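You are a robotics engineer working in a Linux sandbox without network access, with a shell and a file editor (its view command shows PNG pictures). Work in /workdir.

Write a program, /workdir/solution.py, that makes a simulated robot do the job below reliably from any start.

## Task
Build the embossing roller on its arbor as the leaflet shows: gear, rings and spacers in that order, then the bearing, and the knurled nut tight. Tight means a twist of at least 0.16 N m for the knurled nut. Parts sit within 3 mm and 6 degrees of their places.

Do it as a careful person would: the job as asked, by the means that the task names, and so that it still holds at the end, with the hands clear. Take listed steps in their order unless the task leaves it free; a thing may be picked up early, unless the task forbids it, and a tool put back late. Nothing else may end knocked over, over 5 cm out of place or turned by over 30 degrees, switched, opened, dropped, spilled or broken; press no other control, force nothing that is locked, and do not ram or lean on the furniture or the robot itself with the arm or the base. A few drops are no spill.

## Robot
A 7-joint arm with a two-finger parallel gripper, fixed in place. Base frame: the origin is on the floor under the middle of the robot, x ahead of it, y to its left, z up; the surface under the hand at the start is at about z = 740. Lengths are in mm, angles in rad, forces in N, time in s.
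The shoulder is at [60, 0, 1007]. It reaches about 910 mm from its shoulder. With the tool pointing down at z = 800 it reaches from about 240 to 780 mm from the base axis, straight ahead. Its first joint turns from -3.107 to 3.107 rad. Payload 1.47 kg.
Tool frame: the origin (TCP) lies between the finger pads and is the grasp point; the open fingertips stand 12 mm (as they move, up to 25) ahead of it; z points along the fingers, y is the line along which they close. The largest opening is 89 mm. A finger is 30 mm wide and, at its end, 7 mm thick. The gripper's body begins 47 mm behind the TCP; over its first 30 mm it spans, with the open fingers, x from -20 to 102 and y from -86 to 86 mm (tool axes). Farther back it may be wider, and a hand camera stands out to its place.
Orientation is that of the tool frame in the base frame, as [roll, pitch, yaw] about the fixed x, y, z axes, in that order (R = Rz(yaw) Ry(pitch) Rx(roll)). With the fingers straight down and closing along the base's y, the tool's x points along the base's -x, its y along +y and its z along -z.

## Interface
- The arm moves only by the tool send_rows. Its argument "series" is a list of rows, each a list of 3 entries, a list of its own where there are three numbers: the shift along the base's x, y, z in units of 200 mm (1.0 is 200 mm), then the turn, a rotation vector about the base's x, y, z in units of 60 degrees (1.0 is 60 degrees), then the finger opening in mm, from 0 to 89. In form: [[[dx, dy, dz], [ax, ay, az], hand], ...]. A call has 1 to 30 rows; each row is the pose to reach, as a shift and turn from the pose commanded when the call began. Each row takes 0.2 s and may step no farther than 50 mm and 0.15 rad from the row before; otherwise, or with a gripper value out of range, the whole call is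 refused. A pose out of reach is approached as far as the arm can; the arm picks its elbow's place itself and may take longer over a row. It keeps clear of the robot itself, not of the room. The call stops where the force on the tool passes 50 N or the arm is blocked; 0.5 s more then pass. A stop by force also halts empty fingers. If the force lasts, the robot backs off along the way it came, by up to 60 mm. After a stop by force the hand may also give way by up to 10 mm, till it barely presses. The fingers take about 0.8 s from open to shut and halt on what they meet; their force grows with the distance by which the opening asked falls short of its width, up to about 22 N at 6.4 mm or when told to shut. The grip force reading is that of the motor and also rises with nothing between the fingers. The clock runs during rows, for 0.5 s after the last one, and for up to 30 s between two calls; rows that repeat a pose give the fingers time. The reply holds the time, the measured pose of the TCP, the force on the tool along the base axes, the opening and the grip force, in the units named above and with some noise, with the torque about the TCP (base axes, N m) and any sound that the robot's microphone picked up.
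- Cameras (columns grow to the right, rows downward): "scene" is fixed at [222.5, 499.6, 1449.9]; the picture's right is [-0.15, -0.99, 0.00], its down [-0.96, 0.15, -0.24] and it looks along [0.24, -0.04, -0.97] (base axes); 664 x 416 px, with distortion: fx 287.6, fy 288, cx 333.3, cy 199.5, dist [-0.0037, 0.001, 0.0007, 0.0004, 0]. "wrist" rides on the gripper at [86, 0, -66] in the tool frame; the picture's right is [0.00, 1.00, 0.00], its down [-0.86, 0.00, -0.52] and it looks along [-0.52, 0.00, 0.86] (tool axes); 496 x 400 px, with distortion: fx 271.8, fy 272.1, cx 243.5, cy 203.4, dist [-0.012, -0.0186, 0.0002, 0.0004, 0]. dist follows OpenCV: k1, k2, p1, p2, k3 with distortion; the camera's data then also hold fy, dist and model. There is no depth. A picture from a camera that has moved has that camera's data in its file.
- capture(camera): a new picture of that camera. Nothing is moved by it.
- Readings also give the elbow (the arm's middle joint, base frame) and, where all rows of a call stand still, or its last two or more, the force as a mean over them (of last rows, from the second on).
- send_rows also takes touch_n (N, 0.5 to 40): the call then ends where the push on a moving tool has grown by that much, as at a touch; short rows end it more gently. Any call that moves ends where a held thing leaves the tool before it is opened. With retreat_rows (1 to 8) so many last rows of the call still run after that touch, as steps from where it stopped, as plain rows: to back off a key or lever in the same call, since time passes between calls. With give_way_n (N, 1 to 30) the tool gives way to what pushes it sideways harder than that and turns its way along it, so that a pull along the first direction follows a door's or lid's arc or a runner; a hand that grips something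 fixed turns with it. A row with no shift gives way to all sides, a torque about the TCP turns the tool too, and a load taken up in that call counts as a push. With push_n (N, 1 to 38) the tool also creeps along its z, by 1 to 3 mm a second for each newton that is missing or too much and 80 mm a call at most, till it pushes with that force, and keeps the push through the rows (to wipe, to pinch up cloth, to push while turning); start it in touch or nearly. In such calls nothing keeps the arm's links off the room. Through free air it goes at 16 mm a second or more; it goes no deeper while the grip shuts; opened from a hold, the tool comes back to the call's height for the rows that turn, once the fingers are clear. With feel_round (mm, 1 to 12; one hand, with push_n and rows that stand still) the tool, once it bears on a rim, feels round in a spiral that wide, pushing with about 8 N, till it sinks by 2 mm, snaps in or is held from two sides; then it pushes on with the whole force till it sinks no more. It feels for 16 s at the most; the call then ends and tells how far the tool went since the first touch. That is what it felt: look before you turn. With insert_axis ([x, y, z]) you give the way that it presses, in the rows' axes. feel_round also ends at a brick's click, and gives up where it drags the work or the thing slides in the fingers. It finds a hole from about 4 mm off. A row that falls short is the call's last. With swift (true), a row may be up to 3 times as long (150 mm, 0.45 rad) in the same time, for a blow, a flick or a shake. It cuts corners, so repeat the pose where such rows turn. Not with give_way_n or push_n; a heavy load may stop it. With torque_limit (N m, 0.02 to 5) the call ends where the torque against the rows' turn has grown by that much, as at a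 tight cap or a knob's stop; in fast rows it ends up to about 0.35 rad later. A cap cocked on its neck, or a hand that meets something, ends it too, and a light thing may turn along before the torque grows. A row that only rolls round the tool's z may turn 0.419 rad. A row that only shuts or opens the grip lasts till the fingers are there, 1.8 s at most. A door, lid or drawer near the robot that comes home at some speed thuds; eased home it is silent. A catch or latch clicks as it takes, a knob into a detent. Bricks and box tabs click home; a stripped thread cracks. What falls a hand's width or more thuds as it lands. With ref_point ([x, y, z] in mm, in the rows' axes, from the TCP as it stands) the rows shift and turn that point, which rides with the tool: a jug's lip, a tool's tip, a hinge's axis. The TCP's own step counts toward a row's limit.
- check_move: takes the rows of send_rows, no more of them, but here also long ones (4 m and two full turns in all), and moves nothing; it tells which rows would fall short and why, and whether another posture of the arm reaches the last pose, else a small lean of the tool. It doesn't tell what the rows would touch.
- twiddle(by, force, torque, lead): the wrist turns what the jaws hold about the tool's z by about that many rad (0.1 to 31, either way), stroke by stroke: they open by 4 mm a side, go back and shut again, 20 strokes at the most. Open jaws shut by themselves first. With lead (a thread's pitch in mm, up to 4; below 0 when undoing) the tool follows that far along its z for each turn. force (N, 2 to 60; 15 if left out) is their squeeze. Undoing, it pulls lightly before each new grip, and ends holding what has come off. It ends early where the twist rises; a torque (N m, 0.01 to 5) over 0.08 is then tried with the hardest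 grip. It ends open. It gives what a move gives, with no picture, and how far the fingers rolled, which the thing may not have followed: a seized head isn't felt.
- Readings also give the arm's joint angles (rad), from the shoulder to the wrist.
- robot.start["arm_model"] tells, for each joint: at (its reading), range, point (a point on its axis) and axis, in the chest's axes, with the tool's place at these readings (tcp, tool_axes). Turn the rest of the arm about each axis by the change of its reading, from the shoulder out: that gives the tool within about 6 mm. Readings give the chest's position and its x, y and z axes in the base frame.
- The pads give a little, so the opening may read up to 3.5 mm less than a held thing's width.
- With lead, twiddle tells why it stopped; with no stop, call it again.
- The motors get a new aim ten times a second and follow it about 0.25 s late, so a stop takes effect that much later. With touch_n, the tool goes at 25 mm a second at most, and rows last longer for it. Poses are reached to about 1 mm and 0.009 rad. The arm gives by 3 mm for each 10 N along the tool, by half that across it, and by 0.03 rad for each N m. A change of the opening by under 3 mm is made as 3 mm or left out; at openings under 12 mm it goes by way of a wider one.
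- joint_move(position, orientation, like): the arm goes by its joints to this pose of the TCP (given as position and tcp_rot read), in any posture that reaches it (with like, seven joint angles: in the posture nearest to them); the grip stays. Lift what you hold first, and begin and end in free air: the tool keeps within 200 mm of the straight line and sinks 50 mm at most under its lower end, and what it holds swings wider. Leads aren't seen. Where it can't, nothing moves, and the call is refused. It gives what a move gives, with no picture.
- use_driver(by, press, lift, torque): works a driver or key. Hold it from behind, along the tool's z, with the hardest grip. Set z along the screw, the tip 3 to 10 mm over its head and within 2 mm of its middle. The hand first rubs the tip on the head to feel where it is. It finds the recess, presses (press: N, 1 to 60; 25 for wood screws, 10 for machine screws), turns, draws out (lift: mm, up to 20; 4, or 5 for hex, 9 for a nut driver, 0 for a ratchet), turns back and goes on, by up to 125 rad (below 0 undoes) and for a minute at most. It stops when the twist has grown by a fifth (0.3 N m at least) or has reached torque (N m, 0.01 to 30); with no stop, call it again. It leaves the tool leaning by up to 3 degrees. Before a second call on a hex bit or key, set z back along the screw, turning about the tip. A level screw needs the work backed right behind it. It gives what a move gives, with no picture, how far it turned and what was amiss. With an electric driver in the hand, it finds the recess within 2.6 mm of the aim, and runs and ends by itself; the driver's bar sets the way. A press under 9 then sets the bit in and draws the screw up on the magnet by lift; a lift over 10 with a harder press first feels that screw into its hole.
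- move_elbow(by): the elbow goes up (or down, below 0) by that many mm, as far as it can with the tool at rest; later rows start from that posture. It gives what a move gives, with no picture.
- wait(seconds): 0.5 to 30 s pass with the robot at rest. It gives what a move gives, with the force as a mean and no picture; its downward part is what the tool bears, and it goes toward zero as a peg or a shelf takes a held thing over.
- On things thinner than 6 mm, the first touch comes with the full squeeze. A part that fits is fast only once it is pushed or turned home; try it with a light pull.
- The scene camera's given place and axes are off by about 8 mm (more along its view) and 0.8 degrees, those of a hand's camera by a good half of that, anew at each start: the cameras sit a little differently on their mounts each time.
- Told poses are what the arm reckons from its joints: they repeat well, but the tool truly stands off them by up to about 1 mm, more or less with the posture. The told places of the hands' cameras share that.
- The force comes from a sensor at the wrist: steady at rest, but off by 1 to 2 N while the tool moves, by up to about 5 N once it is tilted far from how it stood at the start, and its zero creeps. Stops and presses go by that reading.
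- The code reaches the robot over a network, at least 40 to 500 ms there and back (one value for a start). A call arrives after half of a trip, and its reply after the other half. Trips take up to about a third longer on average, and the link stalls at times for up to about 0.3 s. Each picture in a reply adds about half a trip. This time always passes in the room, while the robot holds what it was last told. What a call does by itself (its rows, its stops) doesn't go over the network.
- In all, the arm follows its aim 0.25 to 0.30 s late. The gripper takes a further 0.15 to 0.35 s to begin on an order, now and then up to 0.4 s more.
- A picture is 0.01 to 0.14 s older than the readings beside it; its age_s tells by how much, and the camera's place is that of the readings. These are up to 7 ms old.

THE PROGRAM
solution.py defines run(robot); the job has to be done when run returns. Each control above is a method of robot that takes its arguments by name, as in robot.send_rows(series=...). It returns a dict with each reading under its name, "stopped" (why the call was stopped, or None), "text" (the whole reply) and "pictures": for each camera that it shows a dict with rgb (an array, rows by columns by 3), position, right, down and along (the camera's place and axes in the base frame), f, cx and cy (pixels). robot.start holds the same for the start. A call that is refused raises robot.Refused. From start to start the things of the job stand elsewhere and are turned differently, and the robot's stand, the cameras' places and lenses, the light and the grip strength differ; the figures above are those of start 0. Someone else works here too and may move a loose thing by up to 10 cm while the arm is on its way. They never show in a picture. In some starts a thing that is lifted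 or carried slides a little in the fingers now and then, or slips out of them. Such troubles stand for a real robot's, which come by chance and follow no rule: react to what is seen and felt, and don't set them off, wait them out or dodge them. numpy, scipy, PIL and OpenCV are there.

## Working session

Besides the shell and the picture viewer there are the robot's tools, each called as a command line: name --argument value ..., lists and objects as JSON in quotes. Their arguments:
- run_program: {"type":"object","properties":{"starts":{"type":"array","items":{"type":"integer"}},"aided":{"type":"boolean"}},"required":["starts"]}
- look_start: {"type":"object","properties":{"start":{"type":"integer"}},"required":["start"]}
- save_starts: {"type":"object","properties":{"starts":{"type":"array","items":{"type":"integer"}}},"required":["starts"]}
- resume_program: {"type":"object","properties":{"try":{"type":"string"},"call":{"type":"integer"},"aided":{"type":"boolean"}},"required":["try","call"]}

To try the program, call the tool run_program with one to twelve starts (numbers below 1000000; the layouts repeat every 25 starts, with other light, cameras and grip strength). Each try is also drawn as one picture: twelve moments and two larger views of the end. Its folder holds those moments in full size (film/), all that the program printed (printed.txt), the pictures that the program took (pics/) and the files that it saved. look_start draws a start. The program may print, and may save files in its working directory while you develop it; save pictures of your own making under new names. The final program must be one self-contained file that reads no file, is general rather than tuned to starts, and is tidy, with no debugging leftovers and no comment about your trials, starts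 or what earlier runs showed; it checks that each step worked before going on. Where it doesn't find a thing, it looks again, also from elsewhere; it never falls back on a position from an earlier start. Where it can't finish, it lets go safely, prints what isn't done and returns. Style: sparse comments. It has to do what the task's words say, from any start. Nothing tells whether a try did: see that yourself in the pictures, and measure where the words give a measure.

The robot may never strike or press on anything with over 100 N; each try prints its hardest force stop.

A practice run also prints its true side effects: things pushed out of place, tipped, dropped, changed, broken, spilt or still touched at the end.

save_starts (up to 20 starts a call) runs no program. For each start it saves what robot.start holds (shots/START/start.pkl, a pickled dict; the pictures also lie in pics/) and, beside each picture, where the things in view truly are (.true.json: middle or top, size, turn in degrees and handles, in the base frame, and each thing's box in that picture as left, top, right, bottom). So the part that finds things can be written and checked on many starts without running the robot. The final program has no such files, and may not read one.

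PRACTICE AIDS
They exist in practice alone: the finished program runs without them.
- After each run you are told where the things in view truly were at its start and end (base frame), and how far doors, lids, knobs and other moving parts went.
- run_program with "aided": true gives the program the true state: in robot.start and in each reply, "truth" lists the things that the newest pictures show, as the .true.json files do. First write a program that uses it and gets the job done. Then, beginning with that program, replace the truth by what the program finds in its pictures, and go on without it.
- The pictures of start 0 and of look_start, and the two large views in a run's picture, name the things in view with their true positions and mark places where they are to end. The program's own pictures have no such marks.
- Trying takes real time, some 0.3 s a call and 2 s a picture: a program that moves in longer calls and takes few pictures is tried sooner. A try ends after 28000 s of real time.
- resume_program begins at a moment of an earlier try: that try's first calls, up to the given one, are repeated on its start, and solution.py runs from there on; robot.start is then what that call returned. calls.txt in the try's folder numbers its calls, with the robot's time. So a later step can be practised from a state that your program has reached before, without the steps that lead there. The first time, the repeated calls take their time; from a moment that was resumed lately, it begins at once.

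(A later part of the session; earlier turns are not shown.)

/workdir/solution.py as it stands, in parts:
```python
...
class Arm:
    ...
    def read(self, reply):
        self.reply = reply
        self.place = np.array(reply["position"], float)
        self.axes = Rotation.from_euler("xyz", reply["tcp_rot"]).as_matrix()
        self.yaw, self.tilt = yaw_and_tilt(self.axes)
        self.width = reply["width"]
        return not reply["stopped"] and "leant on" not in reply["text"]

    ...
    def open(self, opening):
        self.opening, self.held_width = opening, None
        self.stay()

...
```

```bash
cd /workdir && cat src/p3_fit.py src/p4_parts.py src/p5_hand.py src/p6_arm.py
```

```text
def ring(radius, z, count=24):
    """Points of a level circle round the z axis, and their outward directions."""
    out = heading(np.arange(count) * 2 * np.pi / count)
    return radius * out + z * UP, out


def polygon(half_widths, half_lengths, z, count):
    """Points on the sides of a level polygon whose first side faces x, and their outward directions."""
    out = heading(np.arange(len(half_widths)) * 2 * np.pi / len(half_widths))
    along = np.cross(UP, out) * np.array(half_lengths)[:, None]
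    points = (out * np.array(half_widths)[:, None])[:, None] + along[:, None] * np.linspace(-1, 1, count)[:, None]
    return points.reshape(-1, 3) + z * UP, np.repeat(out, count, 0)


def arbor_outlines(eye):
    """Edges of the plate and of the top as seen from eye: points, tangents, outward ways, in the arbor's axes."""
    sight = -eye * [1, 1, 0] / np.hypot(*eye[:2])
    side = np.cross(UP, sight)

    def level(points, out, keep):
        return np.stack([points[keep], np.cross(UP, out[keep]), out[keep]])

    points, out = polygon(PLATE[[0, 1, 0, 1]] - 0.4, PLATE[[1, 0, 1, 0]] - 6, PLATE_TOP, 12)
    unhidden = (np.abs(points @ side) > 22) | (points @ sight < 0)
    plate = level(points, out, unhidden & (((points - eye) * out).sum(1) > 5))
    points, out = polygon([9.4] * 6, [4.0] * 6, HEX_TOP - 0.5, 5)
    shoulder = level(points, out, (np.abs(points @ side) > 7.5) | (points @ sight < 0))
    points, out = ring(4.3, TIP, 32)
    tip = level(points, out, out @ sight > 0.3)
    pin = np.array([[4.9 * way + z * UP, UP, way] for way in (side, -side) for z in np.linspace(TIP - 14, TIP - 4, 6)])
    return plate, np.concatenate([shoulder, tip, pin.transpose(1, 0, 2)], 1)


def drawn(view, points, tangents, outward):
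    """An outline's pixels and its outward normals in the picture."""
    pixels = view.project(points)
    normals = (view.project(points + 0.2 * tangents) - pixels)[:, ::-1] * [1, -1]
    normals /= np.linalg.norm(normals, axis=1, keepdims=True) + 1e-9
    return pixels, normals * np.sign((normals * (view.project(points + 0.2 * outward) - pixels)).sum(1))[:, None]


def shift_to_edges(image, pixels, normals, span):
    """Shifts an outline as a whole to where the image falls off most across it."""
    moved = pixels + level_grid((0, 0), span, 1.0, 0)[..., :2].reshape(-1, 1, 2)
    fall = np.tanh((sample(image, moved - 1.5 * normals) - sample(image, moved + 1.5 * normals)) / 25)
    best = fall.mean(1).argmax()
    return moved[best], np.clip(fall[best], 0, 1)


def snap_to_edges(image, pixels, normals, span):
    """Moves each point of an outline to the steepest fall of the image within span pixels."""
    steps = np.arange(-span - 1, span + 1.01, 0.125)
    profile = sample(image, pixels[:, None] + normals[:, None] * steps[:, None])
    fall = -8 * ndimage.gaussian_filter1d(profile, 4, axis=1, order=1, mode="nearest")[:, 8:-8]
    best = fall.argmax(1)
    strength = fall.max(1) * (best > 0) * (best < fall.shape[1] - 1)
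    return pixels + normals * steps[8:-8][best][:, None], np.clip(strength / 15, 0, 1)


def fit_arbor(views, guess):
    """Fits the arbor's x, y and turn together with the wrist camera's mounting error to views from all round."""
    def misses(x):
        errors = []
        for view, points, marks, normals, weights in found:
            view.remount(x[3:9])
            pixels = view.project(points @ turn(x[2] * UP).T + at(x, 0))
            errors.append((((pixels - marks) * normals).sum(1) + x[9]) * weights)
        return np.concatenate(errors + [(x - prior) / spread])

    x = prior = np.concatenate([guess, np.zeros(7)])
    spread = np.array([20, 20, 0.3, 3, 3, 4, 0.008, 0.008, 0.008, 0.3]) * 3
    for search, span in ((shift_to_edges, 32), (shift_to_edges, 8), (snap_to_edges, 3), (snap_to_edges, 2),
                         (snap_to_edges, 2)):
        found, spin = [], turn(x[2] * UP)
        for view in views:
            view.remount(x[3:9])
            greyness = view.smooth @ np.float32([1, -1, 1])
            for points, tangents, outward in arbor_outlines((view.place - at(x, 0)) @ spin):
                pixels, normals = drawn(view, points @ spin.T + at(x, 0), tangents @ spin.T, outward @ spin.T)
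                marks, weights = search(greyness, pixels, normals, span)
                found.append((view, points, marks, normals, weights * view.shows(marks)))
        x = least_squares(misses, x, x_scale=spread, loss="cauchy", f_scale=min(span / 5, 2)).x
    weights = np.concatenate([entry[4] for entry in found])
    agreeing = (np.abs(misses(x)[:len(weights)]) < 0.8) & (weights > 0.3)
    on_top = np.concatenate([entry[1][:, 2] > SEAT for entry in found])
    return x[:3], x[3:9], min(agreeing[on_top].mean(), agreeing[~on_top].mean())


def face_outline(kind):
    """The edges of a part's flat top: points, tangents, and the ways that lead off the face."""
    rim, rim_out = ring(kind.face, 0, 48)
    hole, hole_out = ring(kind.bore, 0, 36)
    if kind.hexagonal:
        hole, hole_out = polygon([kind.bore] * 6, [0.42 * kind.bore] * 6, 0, 6)
    out = np.vstack([rim_out, -hole_out])
    return np.stack([np.vstack([rim, hole]), np.cross(UP, out), out])


def bore_turn(view, centre):
    """The way that one flat of a hexagonal bore faces, from the directions of the edges round it."""
    grid = level_grid(centre, 16, 0.25, centre[2])
    patch = cv2.GaussianBlur(np.sqrt(sample(view.smooth, view.project(grid)) + 4), (0, 0), 1.5)
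    slope = np.gradient(patch, axis=1) + 1j * np.gradient(patch, axis=0)
    edge = np.sqrt((slope ** 2).sum(-1))
    spoke = (grid - centre) @ [1, 1j, 0]
    weight = np.abs(edge) ** 1.5 * (np.abs(np.abs(spoke) - 10.8) < 2.2)
    weight *= np.abs(np.cos(np.angle(edge) - np.angle(spoke))) > 0.8
    return np.angle((weight * np.exp(6j * np.angle(edge))).sum()) / 6


def fit_face(view, kind, guess, reach, free_height=False):
    """Fits a part's level top within reach of guess: its middle, the turn of its bore, and a score up to 1."""
    pixels = view.project(ring((kind.face + kind.bore) / 2, 0, 48)[0] + guess)
    tones = sample(view.smooth, pixels)[view.shows(pixels)]
    if len(tones) < 12:
        return guess, 0.0, 0.0
    tone = np.median(tones[np.argsort(tones[:, 2] / (tones[:, 0] + 8))[:6]] if kind is BEARING else tones, 0)
    likeness = np.linalg.norm(view.smooth - tone, axis=-1) * np.float32(-150 / (np.linalg.norm(tone) + 30))
    centre, angle, free = np.array(guess, float), 0.0, np.array([1, 1, free_height])
    for search, span in ((shift_to_edges, int(reach * view.scale(guess)) + 1), (shift_to_edges, 2),
                         (snap_to_edges, 2), (snap_to_edges, 1.5)):
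        outline = face_outline(kind) @ turn(angle * UP).T
        points, tangents, outward = outline[:, view.shows(view.project(outline[0] + centre))]
        if len(points) < 12:
            return guess, 0.0, 0.0
        pixels, normals = drawn(view, points + centre, tangents, outward)
        marks, strengths = search(likeness, pixels, normals, span)
        # An edge that faces the camera shows its chamfer, and so is less sure.
        sure = np.where(outward @ (centre - view.place) > -0.3 * apart(centre, view.place), 1.0, 0.4)

        def misses(shift):
            errors = ((view.project(points + centre + shift * free) - marks) * normals).sum(1)
            return np.append(errors * strengths * sure, (centre + shift - guess) / [20, 20, 5])

        centre += least_squares(misses, np.zeros(3), loss="cauchy", f_scale=span / 3).x * free
        if kind.hexagonal:
            angle = bore_turn(view, centre)
    agreeing = strengths * sure * (np.linalg.norm(marks - pixels, axis=1) < 1.3)
    on_rim = (points * outward).sum(1) > 0
    rim = agreeing[on_rim].sum() / (sure[on_rim].sum() + 1)
    return centre, angle, np.sqrt(rim * (agreeing[~on_rim].sum() + 2 * rim) / (sure[~on_rim].sum() + 2))


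def toothed(view, centre):
    """How strongly the gear's 30 teeth show round a face."""
    return np.abs(np.fft.rfft(view.colours(ring(26.8, 0, 256)[0] + centre)[0][:, 2])[30]) / 128


def match_silhouette(view, near, kind):
    """Where near a place a part of this size best explains what covers the bench, and the score."""
    top = at(near, BENCH + kind.height)
    grid, patch = level_grid(top, kind.radius + 22, 1.0, top[2]), level_grid((0, 0), kind.radius + 14, 1.0, 0)
    foot = at(view.place - top, 0) * kind.height / (view.place[2] - BENCH)
    from_top, from_foot = (np.linalg.norm(patch - middle, axis=-1) - kind.radius for middle in (0, foot))
    outside = np.minimum(from_top, from_foot)
    kernel = share((from_top < -1.5) & (from_top > -5.5)) - share((outside > 0.5) & (outside < 4.5))
    colour, seen = view.colours(grid)
    return match_shape(unlike_bench(colour) * seen, grid, lambda _: kernel, [0])


def kind_by_colour(view, middle, size):
    """Tells apart the kinds that have about the size of the given one."""
    grid = level_grid(middle, size.radius - 3, 1.0, BENCH + size.height)
    out = np.linalg.norm(grid[..., :2] - middle[:2], axis=-1) / (size.radius - 3)
    colour = view.colours(grid)[0] - GREY
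    green, yellow, light = np.median(colour[(out > 0.55) & (out < 0.9)], 0)
    if size is NUT:
        return BEARING if light - 2 * green + yellow > 0.2 else NUT
    if green < -0.45 and yellow < 0.6:
        return RED
    if green - yellow > 0.35:
        return BLUE
    if np.percentile(colour[out < 1][:, 1], 96) > 0.5:
        return BRASS
    return size


def identify(view, near):
    """The part that lies on the bench at about this place, or None."""
    fits = [(*match_silhouette(view, near, size), size) for size in (NUT, BLACK, STEEL)]
    middle, contrast, size = max(fits, key=lambda fit: fit[1])
    kind = kind_by_colour(view, middle, size)
    sight = view.place - at(middle, BENCH + kind.height)
    sharpness = view.scale(view.place - sight) * sight[2] / np.linalg.norm(sight)
    if kind in (STEEL, BRASS):
        centre = fit_face(view, GEAR, at(middle, BENCH + GEAR.height), 10)[0]
        kind = GEAR if toothed(view, centre) > 0.025 * sharpness else kind
    centre, _, score = fit_face(view, kind, at(middle, BENCH + kind.height), 6 if kind is BEARING else 10)
    # From afar the bearing's narrow seal blurs, and close by the gear's teeth break up its rim.
    needed = 0.1 if kind is BEARING and sharpness < 1 else 0.25 if kind is GEAR else 0.4
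    face, hole = (ring(radius, 0)[0] + centre for radius in (0.75 * kind.radius, 2.0))
    covered = unlike_bench(view.colours(face)[0]).mean() > 0.7
    holed = np.median(sample(view.smooth, view.project(hole)).max(-1)) < \
        0.85 * np.median(sample(view.smooth, view.project(face)).max(-1))
    whole = view.shows(view.project(ring(kind.radius, 0)[0] + centre)).mean() > 0.8
    if contrast > 0.45 and score > needed and sharpness > 0.45 and covered and holed and whole:
        return Part(kind, centre[:2], sharpness)
    return None


def find_parts(view):
    """All loose parts that a view shows well enough."""
    grid = level_grid(view.place + view.axes[:, 2] * (view.place[2] - BENCH), 460, 2.0, BENCH + 9)
    colour, seen = view.colours(grid)
    seen &= np.linalg.norm(grid - view.place, axis=-1) < 1.7 * (view.place[2] - BENCH) + 30
    solid, seen = (unlike_bench(colour) * seen).astype(np.float32), seen.astype(np.float32)
    out = np.linalg.norm(level_grid((0, 0), 36, 2.0, 0), axis=-1)
    score = np.zeros_like(solid)
    for radius in (17, 22, 28):
        inside, outside = share((out > 0.45 * radius) & (out < radius)), share((out > radius + 2) & (out < radius + 8))
        around = cv2.filter2D(solid, -1, outside) / (cv2.filter2D(seen, -1, outside) + 1e-3)
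        score = np.maximum(score, (cv2.filter2D(solid, -1, inside) - around) * (cv2.filter2D(seen, -1, inside) > 0.9))
    peaks = (score > 0.45) & (score == ndimage.maximum_filter(score, 19))
    parts = []
    for near in grid[peaks][np.argsort(-score[peaks])]:
        if all(apart(near, other.place) > other.kind.radius + 10 for other in parts):
            parts += filter(None, [identify(view, near)])
    return parts


def seen_seated(view, kind, arbor, seat):
    """Whether a part's top shows on the arbor at the height that it has on its seat."""
    top = seat + kind.height
    for radius, end in ((12.5, HEX_TOP), (6.5, TIP)):
        if top < end + 2:
            view.hide(np.vstack([ring(radius, top)[0], ring(radius, end)[0]]) + at(arbor, 0))
    if kind is GEAR:
        return max(toothed(view, middle) for middle in level_grid(arbor, 2, 1.0, top).reshape(-1, 3)) > 0.04
    centre, _, score = fit_face(view, kind, at(arbor, top), 2)
    return score > 0.36 and apart(centre, arbor) < 2.5


def fingertips(opening):
    """How far the fingertips stand ahead of the TCP."""
    return np.sqrt(55.0 ** 2 - (opening / 2 - 9.0) ** 2) - 29.5


def box(low, high):
    """Points all over a box's surface."""
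    ticks = [np.linspace(a, b, int(abs(b - a) / 16) + 2) for a, b in zip(low, high)]
    points = np.stack(np.meshgrid(*ticks), -1).reshape(-1, 3)
    return points[((points == low) | (points == high)).any(1)]


def finger_bodies(opening):
    tips, half = fingertips(opening), opening / 2
    return [body for side in (-1, 1) for body in (
        box((-15, side * half, tips - 50), (15, side * (half + 10), tips)),
        box((-20, side * half, -95), (20, side * (half + 42), tips - 45)))]


def hand_points(opening):
    """The fingers, the gripper's body, its plug, the camera and the wrist, in the tool's axes."""
    return np.vstack(finger_bodies(opening) + [
        box((-38, -54, -160), (38, 54, -47)), box((-60, -20, -135), (-28, 20, -68)),
        box((30, -20, -135), (114, 20, -47)), box((-42, -42, -290), (42, 42, -160))])


Posture = namedtuple("Posture", "joints wrist forearm hinge")


def azimuth(point):
    return np.arctan2(point[1] - SHOULDER[1], point[0] - SHOULDER[0])


def on_bearing(point, distance, z):
    """The place at that distance from the shoulder's axis, in the direction of point."""
    return at(SHOULDER + distance * heading(azimuth(point)), z)


def tool_axes(yaw, tilt=0.0):
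    """The camera's side faces yaw; the fingers lean that way by tilt, which raises the camera."""
    return turn(yaw * UP) @ turn([0, -tilt, 0]) @ np.diag([1.0, -1.0, -1.0])


def yaw_and_tilt(axes):
    return np.arctan2(axes[0, 1], -axes[1, 1]), np.arcsin(axes[2, 0])


def plain_posture(place, yaw, tilt):
    """The arm with its elbow up, or None if the pose is out of easy reach."""
    fingers, out = tool_axes(yaw, tilt)[:, 2], heading(azimuth(place))
    swing, aside = wrap(azimuth(place) - yaw), unit(out - fingers * (out @ fingers))
    upward = aside
    # The wrist stands off the tool's axis towards the forearm, whose own direction depends on the wrist.
    for _ in range(5 if tilt else 1):
        wrist = place - 247 * fingers - 76 * aside
        span, out = np.linalg.norm(wrist - SHOULDER), heading(azimuth(wrist))
        if not 130 < span < UPPER_ARM + FOREARM - 12 or abs(swing) > WRIST_SWING:
            return None
        lean = np.arccos((wrist - SHOULDER)[2] / span)
        upper = lean - np.arccos((UPPER_ARM ** 2 + span ** 2 - FOREARM ** 2) / (2 * UPPER_ARM * span))
        bend = lean + np.arccos((FOREARM ** 2 + span ** 2 - UPPER_ARM ** 2) / (2 * FOREARM * span)) + 0.223
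        forearm = np.sin(bend) * out + np.cos(bend) * UP
        across = forearm - fingers * (forearm @ fingers)
        aside = unit(aside + across / np.copysign(np.linalg.norm(across) + 0.02, across @ upward))
    joints = [azimuth(wrist), upper - 0.177, 0, bend - upper + 0.177, 0, np.pi - bend - tilt * np.cos(swing), swing]
    return Posture(joints, wrist, forearm, np.cross(fingers, aside))


def straight_path(start, end, step=40.0):
    """Poses (place, yaw, tilt) from start to end. The yaw changes the way round that the last joint allows."""
    bearings = azimuth(start[0]), azimuth(end[0])
    swing = wrap(bearings[1] - bearings[0]) + wrap(end[1] - bearings[1]) - wrap(start[1] - bearings[0])
    shift, lean = end[0] - start[0], end[2] - start[2]
    count = int(max(np.linalg.norm(shift) / step, np.hypot(swing, lean) / 0.13)) + 1
    return [(start[0] + shift * k, start[1] + swing * k, start[2] + lean * k) for k in np.arange(1, count + 1) / count]


class Setback(Exception):
    """A step did not work out, but may be tried again."""


class Arm:
    """Moves to absolute poses, each time starting from the pose that was last measured."""

    def __init__(self, robot):
        self.robot = robot
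        self.opening = 89.0
        self.held_width, self.lost_at = None, None
        self.read(robot.start)

    def read(self, reply):
        self.reply = reply
        self.place = np.array(reply["position"], float)
        self.axes = Rotation.from_euler("xyz", reply["tcp_rot"]).as_matrix()
        self.yaw, self.tilt = yaw_and_tilt(self.axes)
        self.width = reply["width"]
        return not reply["stopped"] and "leant on" not in reply["text"]

    @property
    def pose(self):
        return self.place, self.yaw, self.tilt

    def send(self, shifts, turns, **options):
        """Runs rows from the present pose; False if the robot stopped on the way."""
        rows = [[(shift / 200).tolist(), (vector / (np.pi / 3)).tolist(), float(self.opening)]
                for shift, vector in zip(np.array(shifts, float), np.array(turns, float))]
        arrived = self.read(self.robot.send_rows(series=rows, **options))
        if self.held_width and not arrived:
            self.read(self.robot.wait(seconds=0.5))
        if self.held_width and self.width < self.held_width - 6:
            self.held_width, self.lost_at = None, self.place
            raise Setback("it slipped out of the fingers")
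        return arrived

    def follow(self, poses, **options):
        for first in range(0, len(poses), 30):
            leg = poses[first:first + 30]
            turns = [Rotation.from_matrix(tool_axes(yaw, tilt) @ self.axes.T).as_rotvec() for _, yaw, tilt in leg]
            if not self.send([place - self.place for place, _, _ in leg], turns, **options):
                return False
        return True

    def move(self, place, yaw, tilt=0.0, step=40.0, **options):
        return self.follow(straight_path(self.pose, (place, yaw, tilt), step), **options)

    def shift(self, by, step=30.0, **options):
        count = min(int(np.linalg.norm(by) / step) + 1, 30)
        return self.send(np.outer(np.arange(1, count + 1) / count, by), np.zeros((count, 3)), **options)

    def stay(self, rows=1, **options):
        return self.send(np.zeros((rows, 3)), np.zeros((rows, 3)), **options)

    def grip(self):
        self.opening = 0.0
        self.stay()
        self.held_width = self.width

    def open(self, opening):
        self.opening, self.held_width = opening, None
        self.stay()

    def swing_to(self, place, yaw, tilt):
        """Goes by the joints, which also undoes any twist that the arm has picked up."""
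        angles = Rotation.from_matrix(tool_axes(yaw, tilt)).as_euler("xyz")
        like = [float(angle) for angle in plain_posture(place, yaw, tilt).joints]
        try:
            self.read(self.robot.joint_move(position=place.tolist(), orientation=angles.tolist(), like=like))
        except self.robot.Refused:
            self.move(place, yaw, tilt)

    def twisted(self):
        joints = self.reply["joint angles"]
        return abs(joints[2]) > 0.5 or abs(joints[4]) > 0.7
```

```bash
cd /workdir && cat tmp/dev.py tmp/drop.py tmp/seg.py tmp/summ.py; cat tmp/lib.py; ls runs
```

```text
import pickle, time, traceback
np.set_printoptions(precision=2, suppress=True, linewidth=220)
_dbg = open('dbg.txt', 'w'); _log = []; _odd = set(); _print = print
def dbg(*a): _print(*a, file=_dbg, flush=True)
def print(*a): _print(*a); dbg('!!', *a)
class Spy:
    def __init__(s, r): s._r = r; s.start = r.start; s.Refused = r.Refused; s.n = 0; s.last = r.start
    def __getattr__(s, name):
        def call(**kw):
            try: r = getattr(s._r, name)(**kw)
            except s._r.Refused as e:
                dbg('  REFUSED', name, e); raise
            s.n += 1
            if name == 'capture':
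                _log.append((s.n, r['pictures']['wrist'], r.get('truth'), {k: v for k, v in s.last.items() if k != 'pictures'})); dbg('  ', s.n, 'capture', len(_log) - 1)
                for t in r.get('truth') or []:
                    if t['name'] != 'leaflet' and (t['tilt'] > 3 or 748 < t['centre'][2] < 783 or t['centre'][2] < 740) and str(t['centre']) not in _odd: _odd.add(str(t['centre'])); dbg('  ODD', t['name'], t['centre'], 'tilt', t['tilt'])
                return r
            s.last = r
            o = {k: v for k, v in kw.items() if k not in ('series', 'like', 'orientation', 'position')}
            ax = Rotation.from_euler('xyz', r['tcp_rot']).as_matrix()
            extra = [l[:170] for l in r['text'].split('\n') if l.split(':')[0] not in ('time','position','tcp_rot','force','moment','width','grip_force','joint angles','elbow','chest position','chest axes','mean force',"joints allow a turn about the tool's z of")]
            dbg('  ', s.n, name[:5], len(kw.get('series', '')), o or '', f"t{r['time']:.0f}", np.array(r['position']), np.array(yaw_and_tilt(ax)), 'F', r['force'], 'w', r['width'], 'q', np.array(r['joint angles'])[[2, 4, 5]], extra or '')
            return r
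        return call
def _show(a):
    if isinstance(a, Kind): return a.name
    if isinstance(a, Part): return f'{a.kind.name}@{a.place.round(1)}/{a.sharpness:.2f}'
    if isinstance(a, Grasp): return f'G({a.grip[0].round(0)} sw{wrap(a.grip[1]-azimuth(a.grip[0])):.2f} tilt{a.grip[2]} room{a.room:.0f})'
    if isinstance(a, (tuple, list)): return '(' + ' '.join(_show(b) for b in a) + ')'
    if isinstance(a, View): return 'view'
    return str(round(a, 2)) if isinstance(a, float) else str(a)
def _trace(cls, name, after=None):
    f = getattr(cls, name)
    def g(self, *a, **k):
        dbg(name, _show(a)); r = f(self, *a, **k)
        if after or r is not None: dbg(' ->', name, _show(r), after(self, *a) if after else '')
        return r
    setattr(cls, name, g)
for n in ('fit', 'choose', 'approach', 'set_down', 'wriggle', 'feel_round', 'tighten', 'pinch_on_arbor', 'put_back', 'recover', 'move_clear', 'clear_stray', 'on_its_seat'): _trace(Builder, n)
for n in ('strays',): _trace(Room, n)
_trace(Builder, 'find_arbor', lambda b: (b.room.arbor, b.mount[:3], b.mount[3:] * 1e3))
_trace(Builder, 'survey', lambda b, *a: (b.room.leaflet, len(b.room.parts), _show(b.room.parts)))
_trace(Builder, 'close_on', lambda b, *a: (b.hold, b.arm.width))
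_fit_face = fit_face
_fits = []
def fit_face(view, kind, guess, reach, free_height=False):
    r = _fit_face(view, kind, guess, reach, free_height)
    if free_height or reach == 2: dbg('  loose' if free_height else '  seat', r[0] - guess, round(r[2], 2))
    return r
_trace(Builder, 'measure_hold', lambda b, k: (b.hold, round(np.degrees(wrap(b.hold_turn, np.pi / 3)), 1)))
def _th(b, kind):
    F = np.array(b.arm.reply['force']); off = at(b.arm.place + b.arm.axes @ b.hold - at(b.room.arbor, 0) + F * 0.15, 0) @ b.arm.axes
    return 'under', round(b.underside(kind), 1), 'off', off[:2]
_trace(Builder, 'thread', _th)
_run = run
def run(robot):
    t = time.time()
    try: _run(Spy(robot))
    except BaseException:
        dbg(traceback.format_exc()); raise
    finally:
        dbg('real', round(time.time() - t), 'cpu', round(time.process_time())); pickle.dump(_log, open('log.pkl', 'wb'))
_thread = Builder.thread
_dropped = set()
def _drop(b, kind):
    arm, room = b.arm, b.room
    if room.stack in _dropped: return _thread(b, kind)
    _dropped.add(room.stack)
    rng = np.random.default_rng(int(abs(b.robot.start['joint angles'][0] * 1e4) + room.stack))
    way = at(unit(arm.place[:2] - room.arbor[:2]), 0)
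    others = [p for p in room.parts if 130 < apart(p.place, room.arbor) and 300 < apart(p.place, SHOULDER) < 640]
    if others and rng.random() < 0.3:
        p = others[rng.integers(len(others))]; d = rng.uniform(5, 45)
        target = at(p.place, CRUISE) + d * heading(rng.uniform(0, 7)); dbg('DROP on', p.kind.name, p.place, round(d))
    else:
        d = rng.uniform(8, 85); target = at(room.arbor, CRUISE) + d * way; dbg('DROP at', round(d))
    b.travel((target, azimuth(target), 0.0))
    arm.open(open_width(kind)); arm.lost_at = arm.place
    raise Setback('test drop')
Builder.thread = _drop
import sys,re
# seg.py run pattern [occurrence] [lines] [skip]
f,pat=sys.argv[1],sys.argv[2];occ=int(sys.argv[3]) if len(sys.argv)>3 else 0;n=int(sys.argv[4]) if len(sys.argv)>4 else 40;skip=int(sys.argv[5]) if len(sys.argv)>5 else 0
L=open(f'/workdir/runs/{f}/dbg.txt').read().split('\n')
i=[k for k,l in enumerate(L) if re.search(pat,l)][occ]+skip
for l in L[i:i+n]:
    l=re.sub(r' +',' ',l).replace('np.float64','').replace('array','').replace('send_','s').replace("the force on the tool changed by as much as was asked; the commanded pose now lies on the row's line, as far along as the tool got","touch").replace("'touch_n'","t").replace('[ ','[')
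    if l.startswith('choose') or l.startswith('approach'): continue
    print(l[:230])
import sys,re,glob
for f in sys.argv[1:]:
  for d in sorted(glob.glob(f'/workdir/runs/{f}')):
    t=open(d+'/dbg.txt').read();out=[]
    for sec in t.split('\nfit (')[1:]:
        nm=sec.split(')')[0].split()[0][:3]
        rem=''.join(m[0].upper() for m in re.findall(r'\n(press|wriggle|feel_round|set_down|put_back|pinch_on_arbor) \(',sec) ).replace('S','s')
        rem=''.join({'press':'P','wriggle':'W','feel_round':'F','set_down':'s','put_back':'b','pinch_on_arbor':'!','recover':'R','move_clear':'M'}[m] for m in re.findall(r'\n(press|wriggle|feel_round|set_down|put_back|pinch_on_arbor|recover|move_clear) \(',sec))
        off=re.findall(r"'off', array\(\[(.*?)\]",sec);off=[float(x) for x in off[-1].split(',')] if off else None
        ch=len(re.findall(r'\nchoose ',sec));seat=re.findall(r'on_its_seat (True|False)',sec)
        out.append(f"{nm}{'x%d'%ch if ch>1 else ''}{':'+rem[:12] if rem else ''}{'?' if 'False' in seat else ''}"+(f"({off[0]:.1f},{off[1]:.1f})" if off and '-o' in sys.argv else ''))
    warn=len(re.findall('leant|blocked|fell short|REFUSED|Traceback',t))
    print(d.split('/')[-1],' '.join(out),f'WARN{warn}' if warn else '')
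import glob,sys
sys.path.insert(0,'/workdir/tmp')
from geo import start,truth,mont,pickle,json
exec(''.join(open(f).read() for f in sorted(glob.glob('/workdir/src/p*.py'))))
np.set_printoptions(precision=2,suppress=True,linewidth=200)
KINDS={k.name:k for k in LEAFLET_ORDER}
mo=pickle.load(open('/workdir/tmp/mo.pkl','rb'))
def logs():
    for k in (0,2,4,5,7,8,10,21,23,24):
        yield k,pickle.load(open(f'/workdir/runs/00{7 if k==2 else 8}_start{k}/log.pkl','rb'))
def overlay(pic,px,mk,w,half=55,z=3):
    c=px[:48].mean(0).round().astype(int);im=cv2.copyMakeBorder(pic['rgb'],half,half,half,half,0)[c[1]:c[1]+2*half,c[0]:c[0]+2*half]
    im=cv2.resize(im,None,fx=z,fy=z,interpolation=cv2.INTER_CUBIC)
    for p,m,ww in zip(px,mk,w):
        q=((p-c+half+.5)*z-.5).round().astype(int);cv2.circle(im,tuple(map(int,q)),1,(0,255,0) if ww>.3 else (255,0,255),-1)
    return im
def masked(pic,rep,k):
    v=View(pic,mo[k][1]);pl=np.array(rep['position']);ax=Rotation.from_euler('xyz',rep['tcp_rot']).as_matrix()
    for b in finger_bodies(rep['width']): v.hide(b@ax.T+pl)
    ar=mo[k][0]
    v.hide(np.vstack([ring(13,z)[0] for z in (BENCH,850,TIP)])+at(ar,0))
    v.hide(box((-55,-45,BENCH),(55,45,PLATE_TOP))@turn(ar[2]*UP).T+at(ar,0))
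    return v
def runlog(name):
    L=pickle.load(open(f'/workdir/runs/{name}/log.pkl','rb'))
    import re
    t=open(f'/workdir/runs/{name}/dbg.txt').read()
    m=re.search(r'-> find_arbor None \((.*)\)\n',t);ar,m1,m2=eval(m.group(1).replace('array','np.array'))
    return L,ar,np.r_[m1,m2/1e3]
def logview(L,i,ar,mount,stack=SEAT):
    _,pic,_,rep=L[i];v=View(pic,mount);pl=np.array(rep['position']);ax=Rotation.from_euler('xyz',rep['tcp_rot']).as_matrix()
    for b in finger_bodies(rep['width']): v.hide(b@ax.T+pl)
    r=Room(ar);r.stack=stack;r.hide_arbor(v)
    return v
def shade(L,i,v):
    im=L[i][1]['rgb'].copy();e=cv2.morphologyEx(v.open,cv2.MORPH_GRADIENT,np.ones((2,2),np.uint8))>0;im[e]=(255,0,255);return im
def fk(am,q):
    P=np.array(am['point'],float)+[0,0,1007];A=np.array(am['axis'],float);T=np.array(am['tcp'],float)+[0,0,1007]
    for i in range(7):
        R=turn(A[i]*(q[i]-am['at'][i]));P[i+1:]=(P[i+1:]-P[i])@R.T+P[i];A[i+1:]=A[i+1:]@R.T;T=R@(T-P[i])+P[i]
    return P,A,T
002_start1
004_start2
005_start2
006_start2
007_start2
008_start0
008_start10
008_start17
008_start21
008_start23
008_start24
008_start4
008_start5
008_start7
008_start8
009_start2
010_start1
010_start11
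010_start15
010_start17
010_start18
010_start21
010_start23
010_start24
010_start3
010_start6
010_start7
010_start9
011_start0
011_start11
011_start14
011_start18
011_start20
011_start9
```

```bash
cd /workdir && cat src/p*.py tmp/dev.py tmp/drop.py > solution.py && python -c "import ast;ast.parse(open('solution.py').read())"
```

```text
(no output)
```

run_program --starts '[9,11,14,18,20,0]' --aided true

```text
start 9: the program ran to its end; ended at 1062 s after 710 calls; force stops 0; side effects: emb quilt a was dropped, not set down; emb dot a was dropped, not set down; emb wave a was dropped, not set down; picture: runs/012_start9/film.png
truly, at the start (base frame, mm): drive gear middle [435.0, 36.0, 746.0], turned -137.0 degrees; brass dot ring middle [319.0, 386.0, 747.0], turned 162.0 degrees; black spacer middle [509.0, -150.0, 744.0], turned -117.0 degrees; steel quilting ring middle [612.0, 214.0, 747.0], turned 59.0 degrees; red spacer middle [512.0, 384.0, 744.0], turned -9.0 degrees; blued wave ring middle [414.0, 583.0, 747.0], turned 109.0 degrees; red spacer middle [612.0, 107.0, 744.0], turned 8.0 degrees; steel quilting ring middle [622.0, 350.0, 747.0], turned -86.0 degrees; black spacer middle [401.0, 389.0, 744.0], turned 125.0 degrees; brass dot ring middle [610.0, -12.0, 747.0], turned 162.0 degrees; ball bearing middle [437.0, 138.0, 745.0], turned 50.0 degrees; knurled nut middle [427.0, -59.0, 747.0], turned -73.0 degrees
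truly, at the end (base frame, mm): drive gear middle [510.0, 250.0, 786.0], turned 90.0 degrees; brass dot ring middle [510.0, 251.0, 799.0], turned 150.0 degrees; black spacer middle [509.0, -150.0, 744.0], turned -117.0 degrees; steel quilting ring middle [499.0, 159.0, 747.0], turned -123.0 degrees; blued wave ring middle [510.0, 251.0, 845.0], turned -150.0 degrees; steel quilting ring middle [510.0, 250.0, 822.0], turned 150.0 degrees; brass dot ring middle [610.0, -12.0, 747.0], turned 162.0 degrees; ball bearing middle [437.0, 138.0, 745.0], turned 50.0 degrees; knurled nut middle [427.0, -59.0, 747.0], turned -73.0 degrees
drive gear: test drop
brass dot ring: test drop
black spacer: test drop
steel quilting ring: test drop
red spacer: test drop
blued wave ring: test drop
blued wave ring: it was not found lying free within reach
red spacer: test drop
steel quilting ring: test drop
steel quilting ring: it was not found lying free within reach
steel quilting ring: it was not found lying free within reach
steel quilting ring: it was not found lying free within reach
steel quilting ring: it was not found lying free within reach
steel quilting ring: it was not found lying free within reach
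steel quilting ring: it was not found lying free within reach
steel quilting ring: it was not found lying free within reach
steel quilting ring: it was not found lying free within reach
steel quilting ring: it was not found lying free within reach
steel quilting ring: it was not found lying free within reach
Stopped, as a part did not get onto its seat. Not fitted: steel quilting ring, black spacer, brass dot ring, ball bearing, knurled nut.

start 11: the program ran to its end; ended at 807 s after 589 calls; force stops 0; side effects: emb dot a was dropped, not set down; emb wave a was dropped, not set down; emb quilt b was dropped, not set down; picture: runs/012_start11/film.png
truly, at the start (base frame, mm): drive gear middle [561.0, 376.0, 746.0], turned -26.0 degrees; brass dot ring middle [469.0, 410.0, 747.0], turned 172.0 degrees; black spacer middle [405.0, 173.0, 744.0], turned 95.0 degrees; steel quilting ring middle [490.0, -192.0, 747.0], turned -176.0 degrees; red spacer middle [387.0, 290.0, 744.0], turned 15.0 degrees; blued wave ring middle [562.0, 521.0, 747.0], turned 85.0 degrees; red spacer middle [583.0, 109.0, 744.0], turned 43.0 degrees; steel quilting ring middle [383.0, 407.0, 747.0], turned 121.0 degrees; black spacer middle [603.0, 180.0, 744.0], turned 85.0 degrees; brass dot ring middle [673.0, 92.0, 747.0], turned 118.0 degrees; ball bearing middle [363.0, 492.0, 745.0], turned -19.0 degrees; knurled nut middle [398.0, 29.0, 747.0], turned 18.0 degrees
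truly, at the end (base frame, mm): drive gear middle [510.0, 250.0, 786.0], turned -146.0 degrees; brass dot ring middle [510.0, 251.0, 799.0], turned 91.0 degrees; steel quilting ring middle [490.0, -192.0, 747.0], turned -176.0 degrees; red spacer middle [510.0, 250.0, 833.0], turned 151.0 degrees; blued wave ring middle [518.0, 286.0, 780.0], turned -17.0 degrees; red spacer middle [583.0, 109.0, 744.0], turned 43.0 degrees; steel quilting ring middle [510.0, 250.0, 822.0], turned 90.0 degrees; black spacer middle [506.0, -193.0, 758.0], turned 39.0 degrees; brass dot ring middle [673.0, 92.0, 747.0], turned 118.0 degrees; ball bearing middle [363.0, 492.0, 745.0], turned -19.0 degrees; knurled nut middle [398.0, 29.0, 747.0], turned 18.0 degrees
drive gear: test drop
brass dot ring: test drop
black spacer: test drop
steel quilting ring: test drop
red spacer: test drop
blued wave ring: test drop
blued wave ring: it was not found lying free within reach
blued wave ring: it was not found lying free within reach
blued wave ring: it was not found lying free within reach
blued wave ring: it was not found lying free within reach
blued wave ring: it was not found lying free within reach
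blued wave ring: it was not found lying free within reach
blued wave ring: it was not found lying free within reach
blued wave ring: it was not found lying free within reach
blued wave ring: it was not found lying free within reach
blued wave ring: it was not found lying free within reach
Stopped, as a part did not get onto its seat. Not fitted: blued wave ring, red spacer, steel quilting ring, black spacer, brass dot ring, ball bearing, knurled nut.

start 14: the program ran to its end; ended at 1061 s after 727 calls; force stops 0; side effects: emb quilt a on the floor; emb wave a was dropped, not set down; emb dot b was dropped, not set down; emb quilt a was dropped, not set down; picture: runs/012_start14/film.png
truly, at the start (base frame, mm): drive gear middle [559.0, 55.0, 746.0], turned -3.0 degrees; brass dot ring middle [236.0, 376.0, 747.0], turned -131.0 degrees; black spacer middle [375.0, 315.0, 744.0], turned 127.0 degrees; steel quilting ring middle [509.0, 179.0, 747.0], turned -72.0 degrees; red spacer middle [284.0, 295.0, 744.0], turned -124.0 degrees; blued wave ring middle [335.0, 413.0, 747.0], turned 42.0 degrees; red spacer middle [592.0, 331.0, 744.0], turned -173.0 degrees; steel quilting ring middle [245.0, 701.0, 747.0], turned 142.0 degrees; black spacer middle [373.0, 497.0, 744.0], turned 87.0 degrees; brass dot ring middle [443.0, 443.0, 747.0], turned -62.0 degrees; ball bearing middle [559.0, 246.0, 745.0], turned -12.0 degrees; knurled nut middle [338.0, 236.0, 747.0], turned -68.0 degrees
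truly, at the end (base frame, mm): drive gear middle [467.0, 325.0, 786.0], turned 15.0 degrees; brass dot ring middle [236.0, 376.0, 747.0], turned -131.0 degrees; black spacer middle [467.0, 325.0, 810.0], turned -105.0 degrees; red spacer middle [467.0, 325.0, 856.0], turned -165.0 degrees; blued wave ring middle [467.0, 325.0, 845.0], turned 15.0 degrees; red spacer middle [467.0, 325.0, 833.0], turned 15.0 degrees; steel quilting ring middle [467.0, 325.0, 822.0], turned 135.0 degrees; black spacer middle [373.0, 497.0, 744.0], turned 87.0 degrees; brass dot ring middle [467.0, 325.0, 799.0], turned 135.0 degrees; ball bearing middle [559.0, 246.0, 745.0], turned -12.0 degrees; knurled nut middle [338.0, 236.0, 747.0], turned -68.0 degrees
drive gear: test drop
brass dot ring: test drop
black spacer: test drop
steel quilting ring: it slipped out of the fingers
steel quilting ring: test drop
steel quilting ring: it slipped out of the fingers
steel quilting ring: it slipped out of the fingers
red spacer: test drop
blued wave ring: test drop
blued wave ring: it slipped out of the fingers
red spacer: test drop
steel quilting ring: it was not found lying free within reach
steel quilting ring: it was not found lying free within reach
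steel quilting ring: it was not found lying free within reach
steel quilting ring: it was not found lying free within reach
steel quilting ring: it was not found lying free within reach
steel quilting ring: it was not found lying free within reach
steel quilting ring: it was not found lying free within reach
steel quilting ring: it was not found lying free within reach
steel quilting ring: it was not found lying free within reach
steel quilting ring: it was not found lying free within reach
steel quilting ring: it was not found lying free within reach
steel quilting ring: it was not found lying free within reach
Stopped, as a part did not get onto its seat. Not fitted: steel quilting ring, black spacer, brass dot ring, ball bearing, knurled nut.

start 18: the program ran to its end; ended at 2823 s after 1380 calls; force stops 3, the hardest at 50 N; side effects: emb quilt b was dropped, not set down; emb dot b was dropped, not set down; emb wave a was dropped, not set down; emb quilt a was dropped, not set down; emb dot a was dropped, not set down; picture: runs/012_start18/film.png
truly, at the start (base frame, mm): drive gear middle [404.0, 147.0, 746.0], turned -162.0 degrees; brass dot ring middle [430.0, 275.0, 747.0], turned -59.0 degrees; black spacer middle [544.0, -18.0, 744.0], turned 29.0 degrees; steel quilting ring middle [642.0, -82.0, 747.0], turned -98.0 degrees; red spacer middle [525.0, 75.0, 744.0], turned -71.0 degrees; blued wave ring middle [328.0, 346.0, 747.0], turned -104.0 degrees; red spacer middle [318.0, -32.0, 744.0], turned 53.0 degrees; steel quilting ring middle [595.0, 431.0, 747.0], turned -86.0 degrees; black spacer middle [601.0, 240.0, 744.0], turned -172.0 degrees; brass dot ring middle [581.0, 154.0, 747.0], turned 83.0 degrees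; ball bearing middle [346.0, 547.0, 745.0], turned 55.0 degrees; knurled nut middle [472.0, 378.0, 747.0], turned -51.0 degrees
truly, at the end (base frame, mm): drive gear middle [510.0, 250.0, 786.0], turned -150.0 degrees; brass dot ring middle [510.0, 250.0, 799.0], turned -30.0 degrees; steel quilting ring middle [510.0, 250.0, 868.0], turned -30.0 degrees; blued wave ring middle [510.0, 250.0, 845.0], turned 150.0 degrees; steel quilting ring middle [510.0, 250.0, 822.0], turned -90.0 degrees; brass dot ring middle [510.0, 250.0, 891.0], turned -150.0 degrees; ball bearing middle [367.0, 503.0, 745.0], turned 94.0 degrees; knurled nut middle [472.0, 378.0, 747.0], turned -51.0 degrees
drive gear: test drop
brass dot ring: test drop
black spacer: test drop
steel quilting ring: test drop
steel quilting ring: it slipped out of the fingers
red spacer: test drop
red spacer: it slipped out of the fingers
blued wave ring: it slipped out of the fingers
blued wave ring: test drop
red spacer: test drop
steel quilting ring: test drop
black spacer: test drop
brass dot ring: test drop
brass dot ring: it could not be picked up
ball bearing: it slipped out of the fingers
ball bearing: it could not be picked up
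ball bearing: it slipped out of the fingers
ball bearing: it could not be picked up
ball bearing: it slipped out of the fingers
ball bearing: it could not be picked up
ball bearing: it slipped out of the fingers
ball bearing: it slipped out of the fingers
Stopped, as a part did not get onto its seat. Not fitted: ball bearing, knurled nut.

start 20: the program ran to its end; ended at 934 s after 553 calls; force stops 0; side effects: emb black a on the floor; emb quilt b was dropped, not set down; emb wave a was dropped, not set down; emb dot a was dropped, not set down; picture: runs/012_start20/film.png
truly, at the start (base frame, mm): drive gear middle [500.0, 207.0, 746.0], turned 81.0 degrees; brass dot ring middle [68.0, 610.0, 747.0], turned 149.0 degrees; black spacer middle [251.0, 474.0, 744.0], turned 154.0 degrees; steel quilting ring middle [534.0, 449.0, 747.0], turned -160.0 degrees; red spacer middle [387.0, 346.0, 744.0], turned -120.0 degrees; blued wave ring middle [173.0, 725.0, 747.0], turned 169.0 degrees; red spacer middle [646.0, 349.0, 744.0], turned 7.0 degrees; steel quilting ring middle [387.0, 608.0, 747.0], turned 49.0 degrees; black spacer middle [5.0, 675.0, 744.0], turned 117.0 degrees; brass dot ring middle [526.0, 311.0, 747.0], turned -155.0 degrees; ball bearing middle [138.0, 522.0, 745.0], turned -112.0 degrees; knurled nut middle [280.0, 369.0, 747.0], turned 69.0 degrees
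truly, at the end (base frame, mm): steel quilting ring middle [534.0, 449.0, 747.0], turned -160.0 degrees; red spacer middle [325.0, 537.0, 833.0], turned -45.0 degrees; blued wave ring middle [401.0, 709.0, 747.0], turned -57.0 degrees; red spacer middle [646.0, 349.0, 744.0], turned 7.0 degrees; steel quilting ring middle [325.0, 537.0, 822.0], turned 135.0 degrees; brass dot ring middle [526.0, 311.0, 747.0], turned -155.0 degrees; ball bearing middle [138.0, 522.0, 745.0], turned -112.0 degrees; knurled nut middle [280.0, 369.0, 747.0], turned 69.0 degrees
drive gear: test drop
drive gear: it has slid in the fingers
brass dot ring: test drop
brass dot ring: it slipped out of the fingers
black spacer: test drop
steel quilting ring: it slipped out of the fingers
steel quilting ring: test drop
red spacer: test drop
blued wave ring: test drop
blued wave ring: it was not found lying free within reach
blued wave ring: it was not found lying free within reach
blued wave ring: it was not found lying free within reach
blued wave ring: it was not found lying free within reach
blued wave ring: it was not found lying free within reach
blued wave ring: it was not found lying free within reach
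blued wave ring: it was not found lying free within reach
blued wave ring: it was not found lying free within reach
blued wave ring: it was not found lying free within reach
blued wave ring: it was not found lying free within reach
Stopped, as a part did not get onto its seat. Not fitted: blued wave ring, red spacer, steel quilting ring, black spacer, brass dot ring, ball bearing, knurled nut.

start 0: the program ran to its end; ended at 505 s after 377 calls; force stops 0; side effects: emb gear a on the floor; picture: runs/012_start0/film.png
truly, at the start (base frame, mm): drive gear middle [503.0, 169.0, 746.0], turned 95.0 degrees; brass dot ring middle [45.0, 440.0, 747.0], turned -132.0 degrees; black spacer middle [415.0, 250.0, 744.0], turned 131.0 degrees; steel quilting ring middle [497.0, 491.0, 747.0], turned -142.0 degrees; red spacer middle [217.0, 426.0, 744.0], turned 76.0 degrees; blued wave ring middle [22.0, 589.0, 747.0], turned 164.0 degrees; red spacer middle [534.0, 401.0, 744.0], turned 145.0 degrees; steel quilting ring middle [357.0, 579.0, 747.0], turned -4.0 degrees; black spacer middle [156.0, 521.0, 744.0], turned 145.0 degrees; brass dot ring middle [401.0, 387.0, 747.0], turned -55.0 degrees; ball bearing middle [341.0, 320.0, 745.0], turned 119.0 degrees; knurled nut middle [206.0, 563.0, 747.0], turned 39.0 degrees
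truly, at the end (base frame, mm): brass dot ring middle [45.0, 440.0, 747.0], turned -132.0 degrees; black spacer middle [415.0, 250.0, 744.0], turned 131.0 degrees; steel quilting ring middle [497.0, 491.0, 747.0], turned -142.0 degrees; red spacer middle [217.0, 426.0, 744.0], turned 76.0 degrees; blued wave ring middle [22.0, 589.0, 747.0], turned 164.0 degrees; red spacer middle [534.0, 401.0, 744.0], turned 145.0 degrees; steel quilting ring middle [357.0, 579.0, 747.0], turned -4.0 degrees; black spacer middle [156.0, 521.0, 744.0], turned 145.0 degrees; brass dot ring middle [401.0, 387.0, 747.0], turned -55.0 degrees; ball bearing middle [341.0, 320.0, 745.0], turned 119.0 degrees; knurled nut middle [206.0, 563.0, 747.0], turned 39.0 degrees
drive gear: test drop
drive gear: it was not found lying free within reach
drive gear: it was not found lying free within reach
drive gear: it was not found lying free within reach
drive gear: it was not found lying free within reach
drive gear: it was not found lying free within reach
drive gear: it was not found lying free within reach
drive gear: it was not found lying free within reach
drive gear: it was not found lying free within reach
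drive gear: it was not found lying free within reach
drive gear: it was not found lying free within reach
Stopped, as a part did not get onto its seat. Not fitted: drive gear, brass dot ring, black spacer, steel quilting ring, red spacer, blued wave ring, red spacer, steel quilting ring, black spacer, brass dot ring, ball bearing, knurled nut.
```

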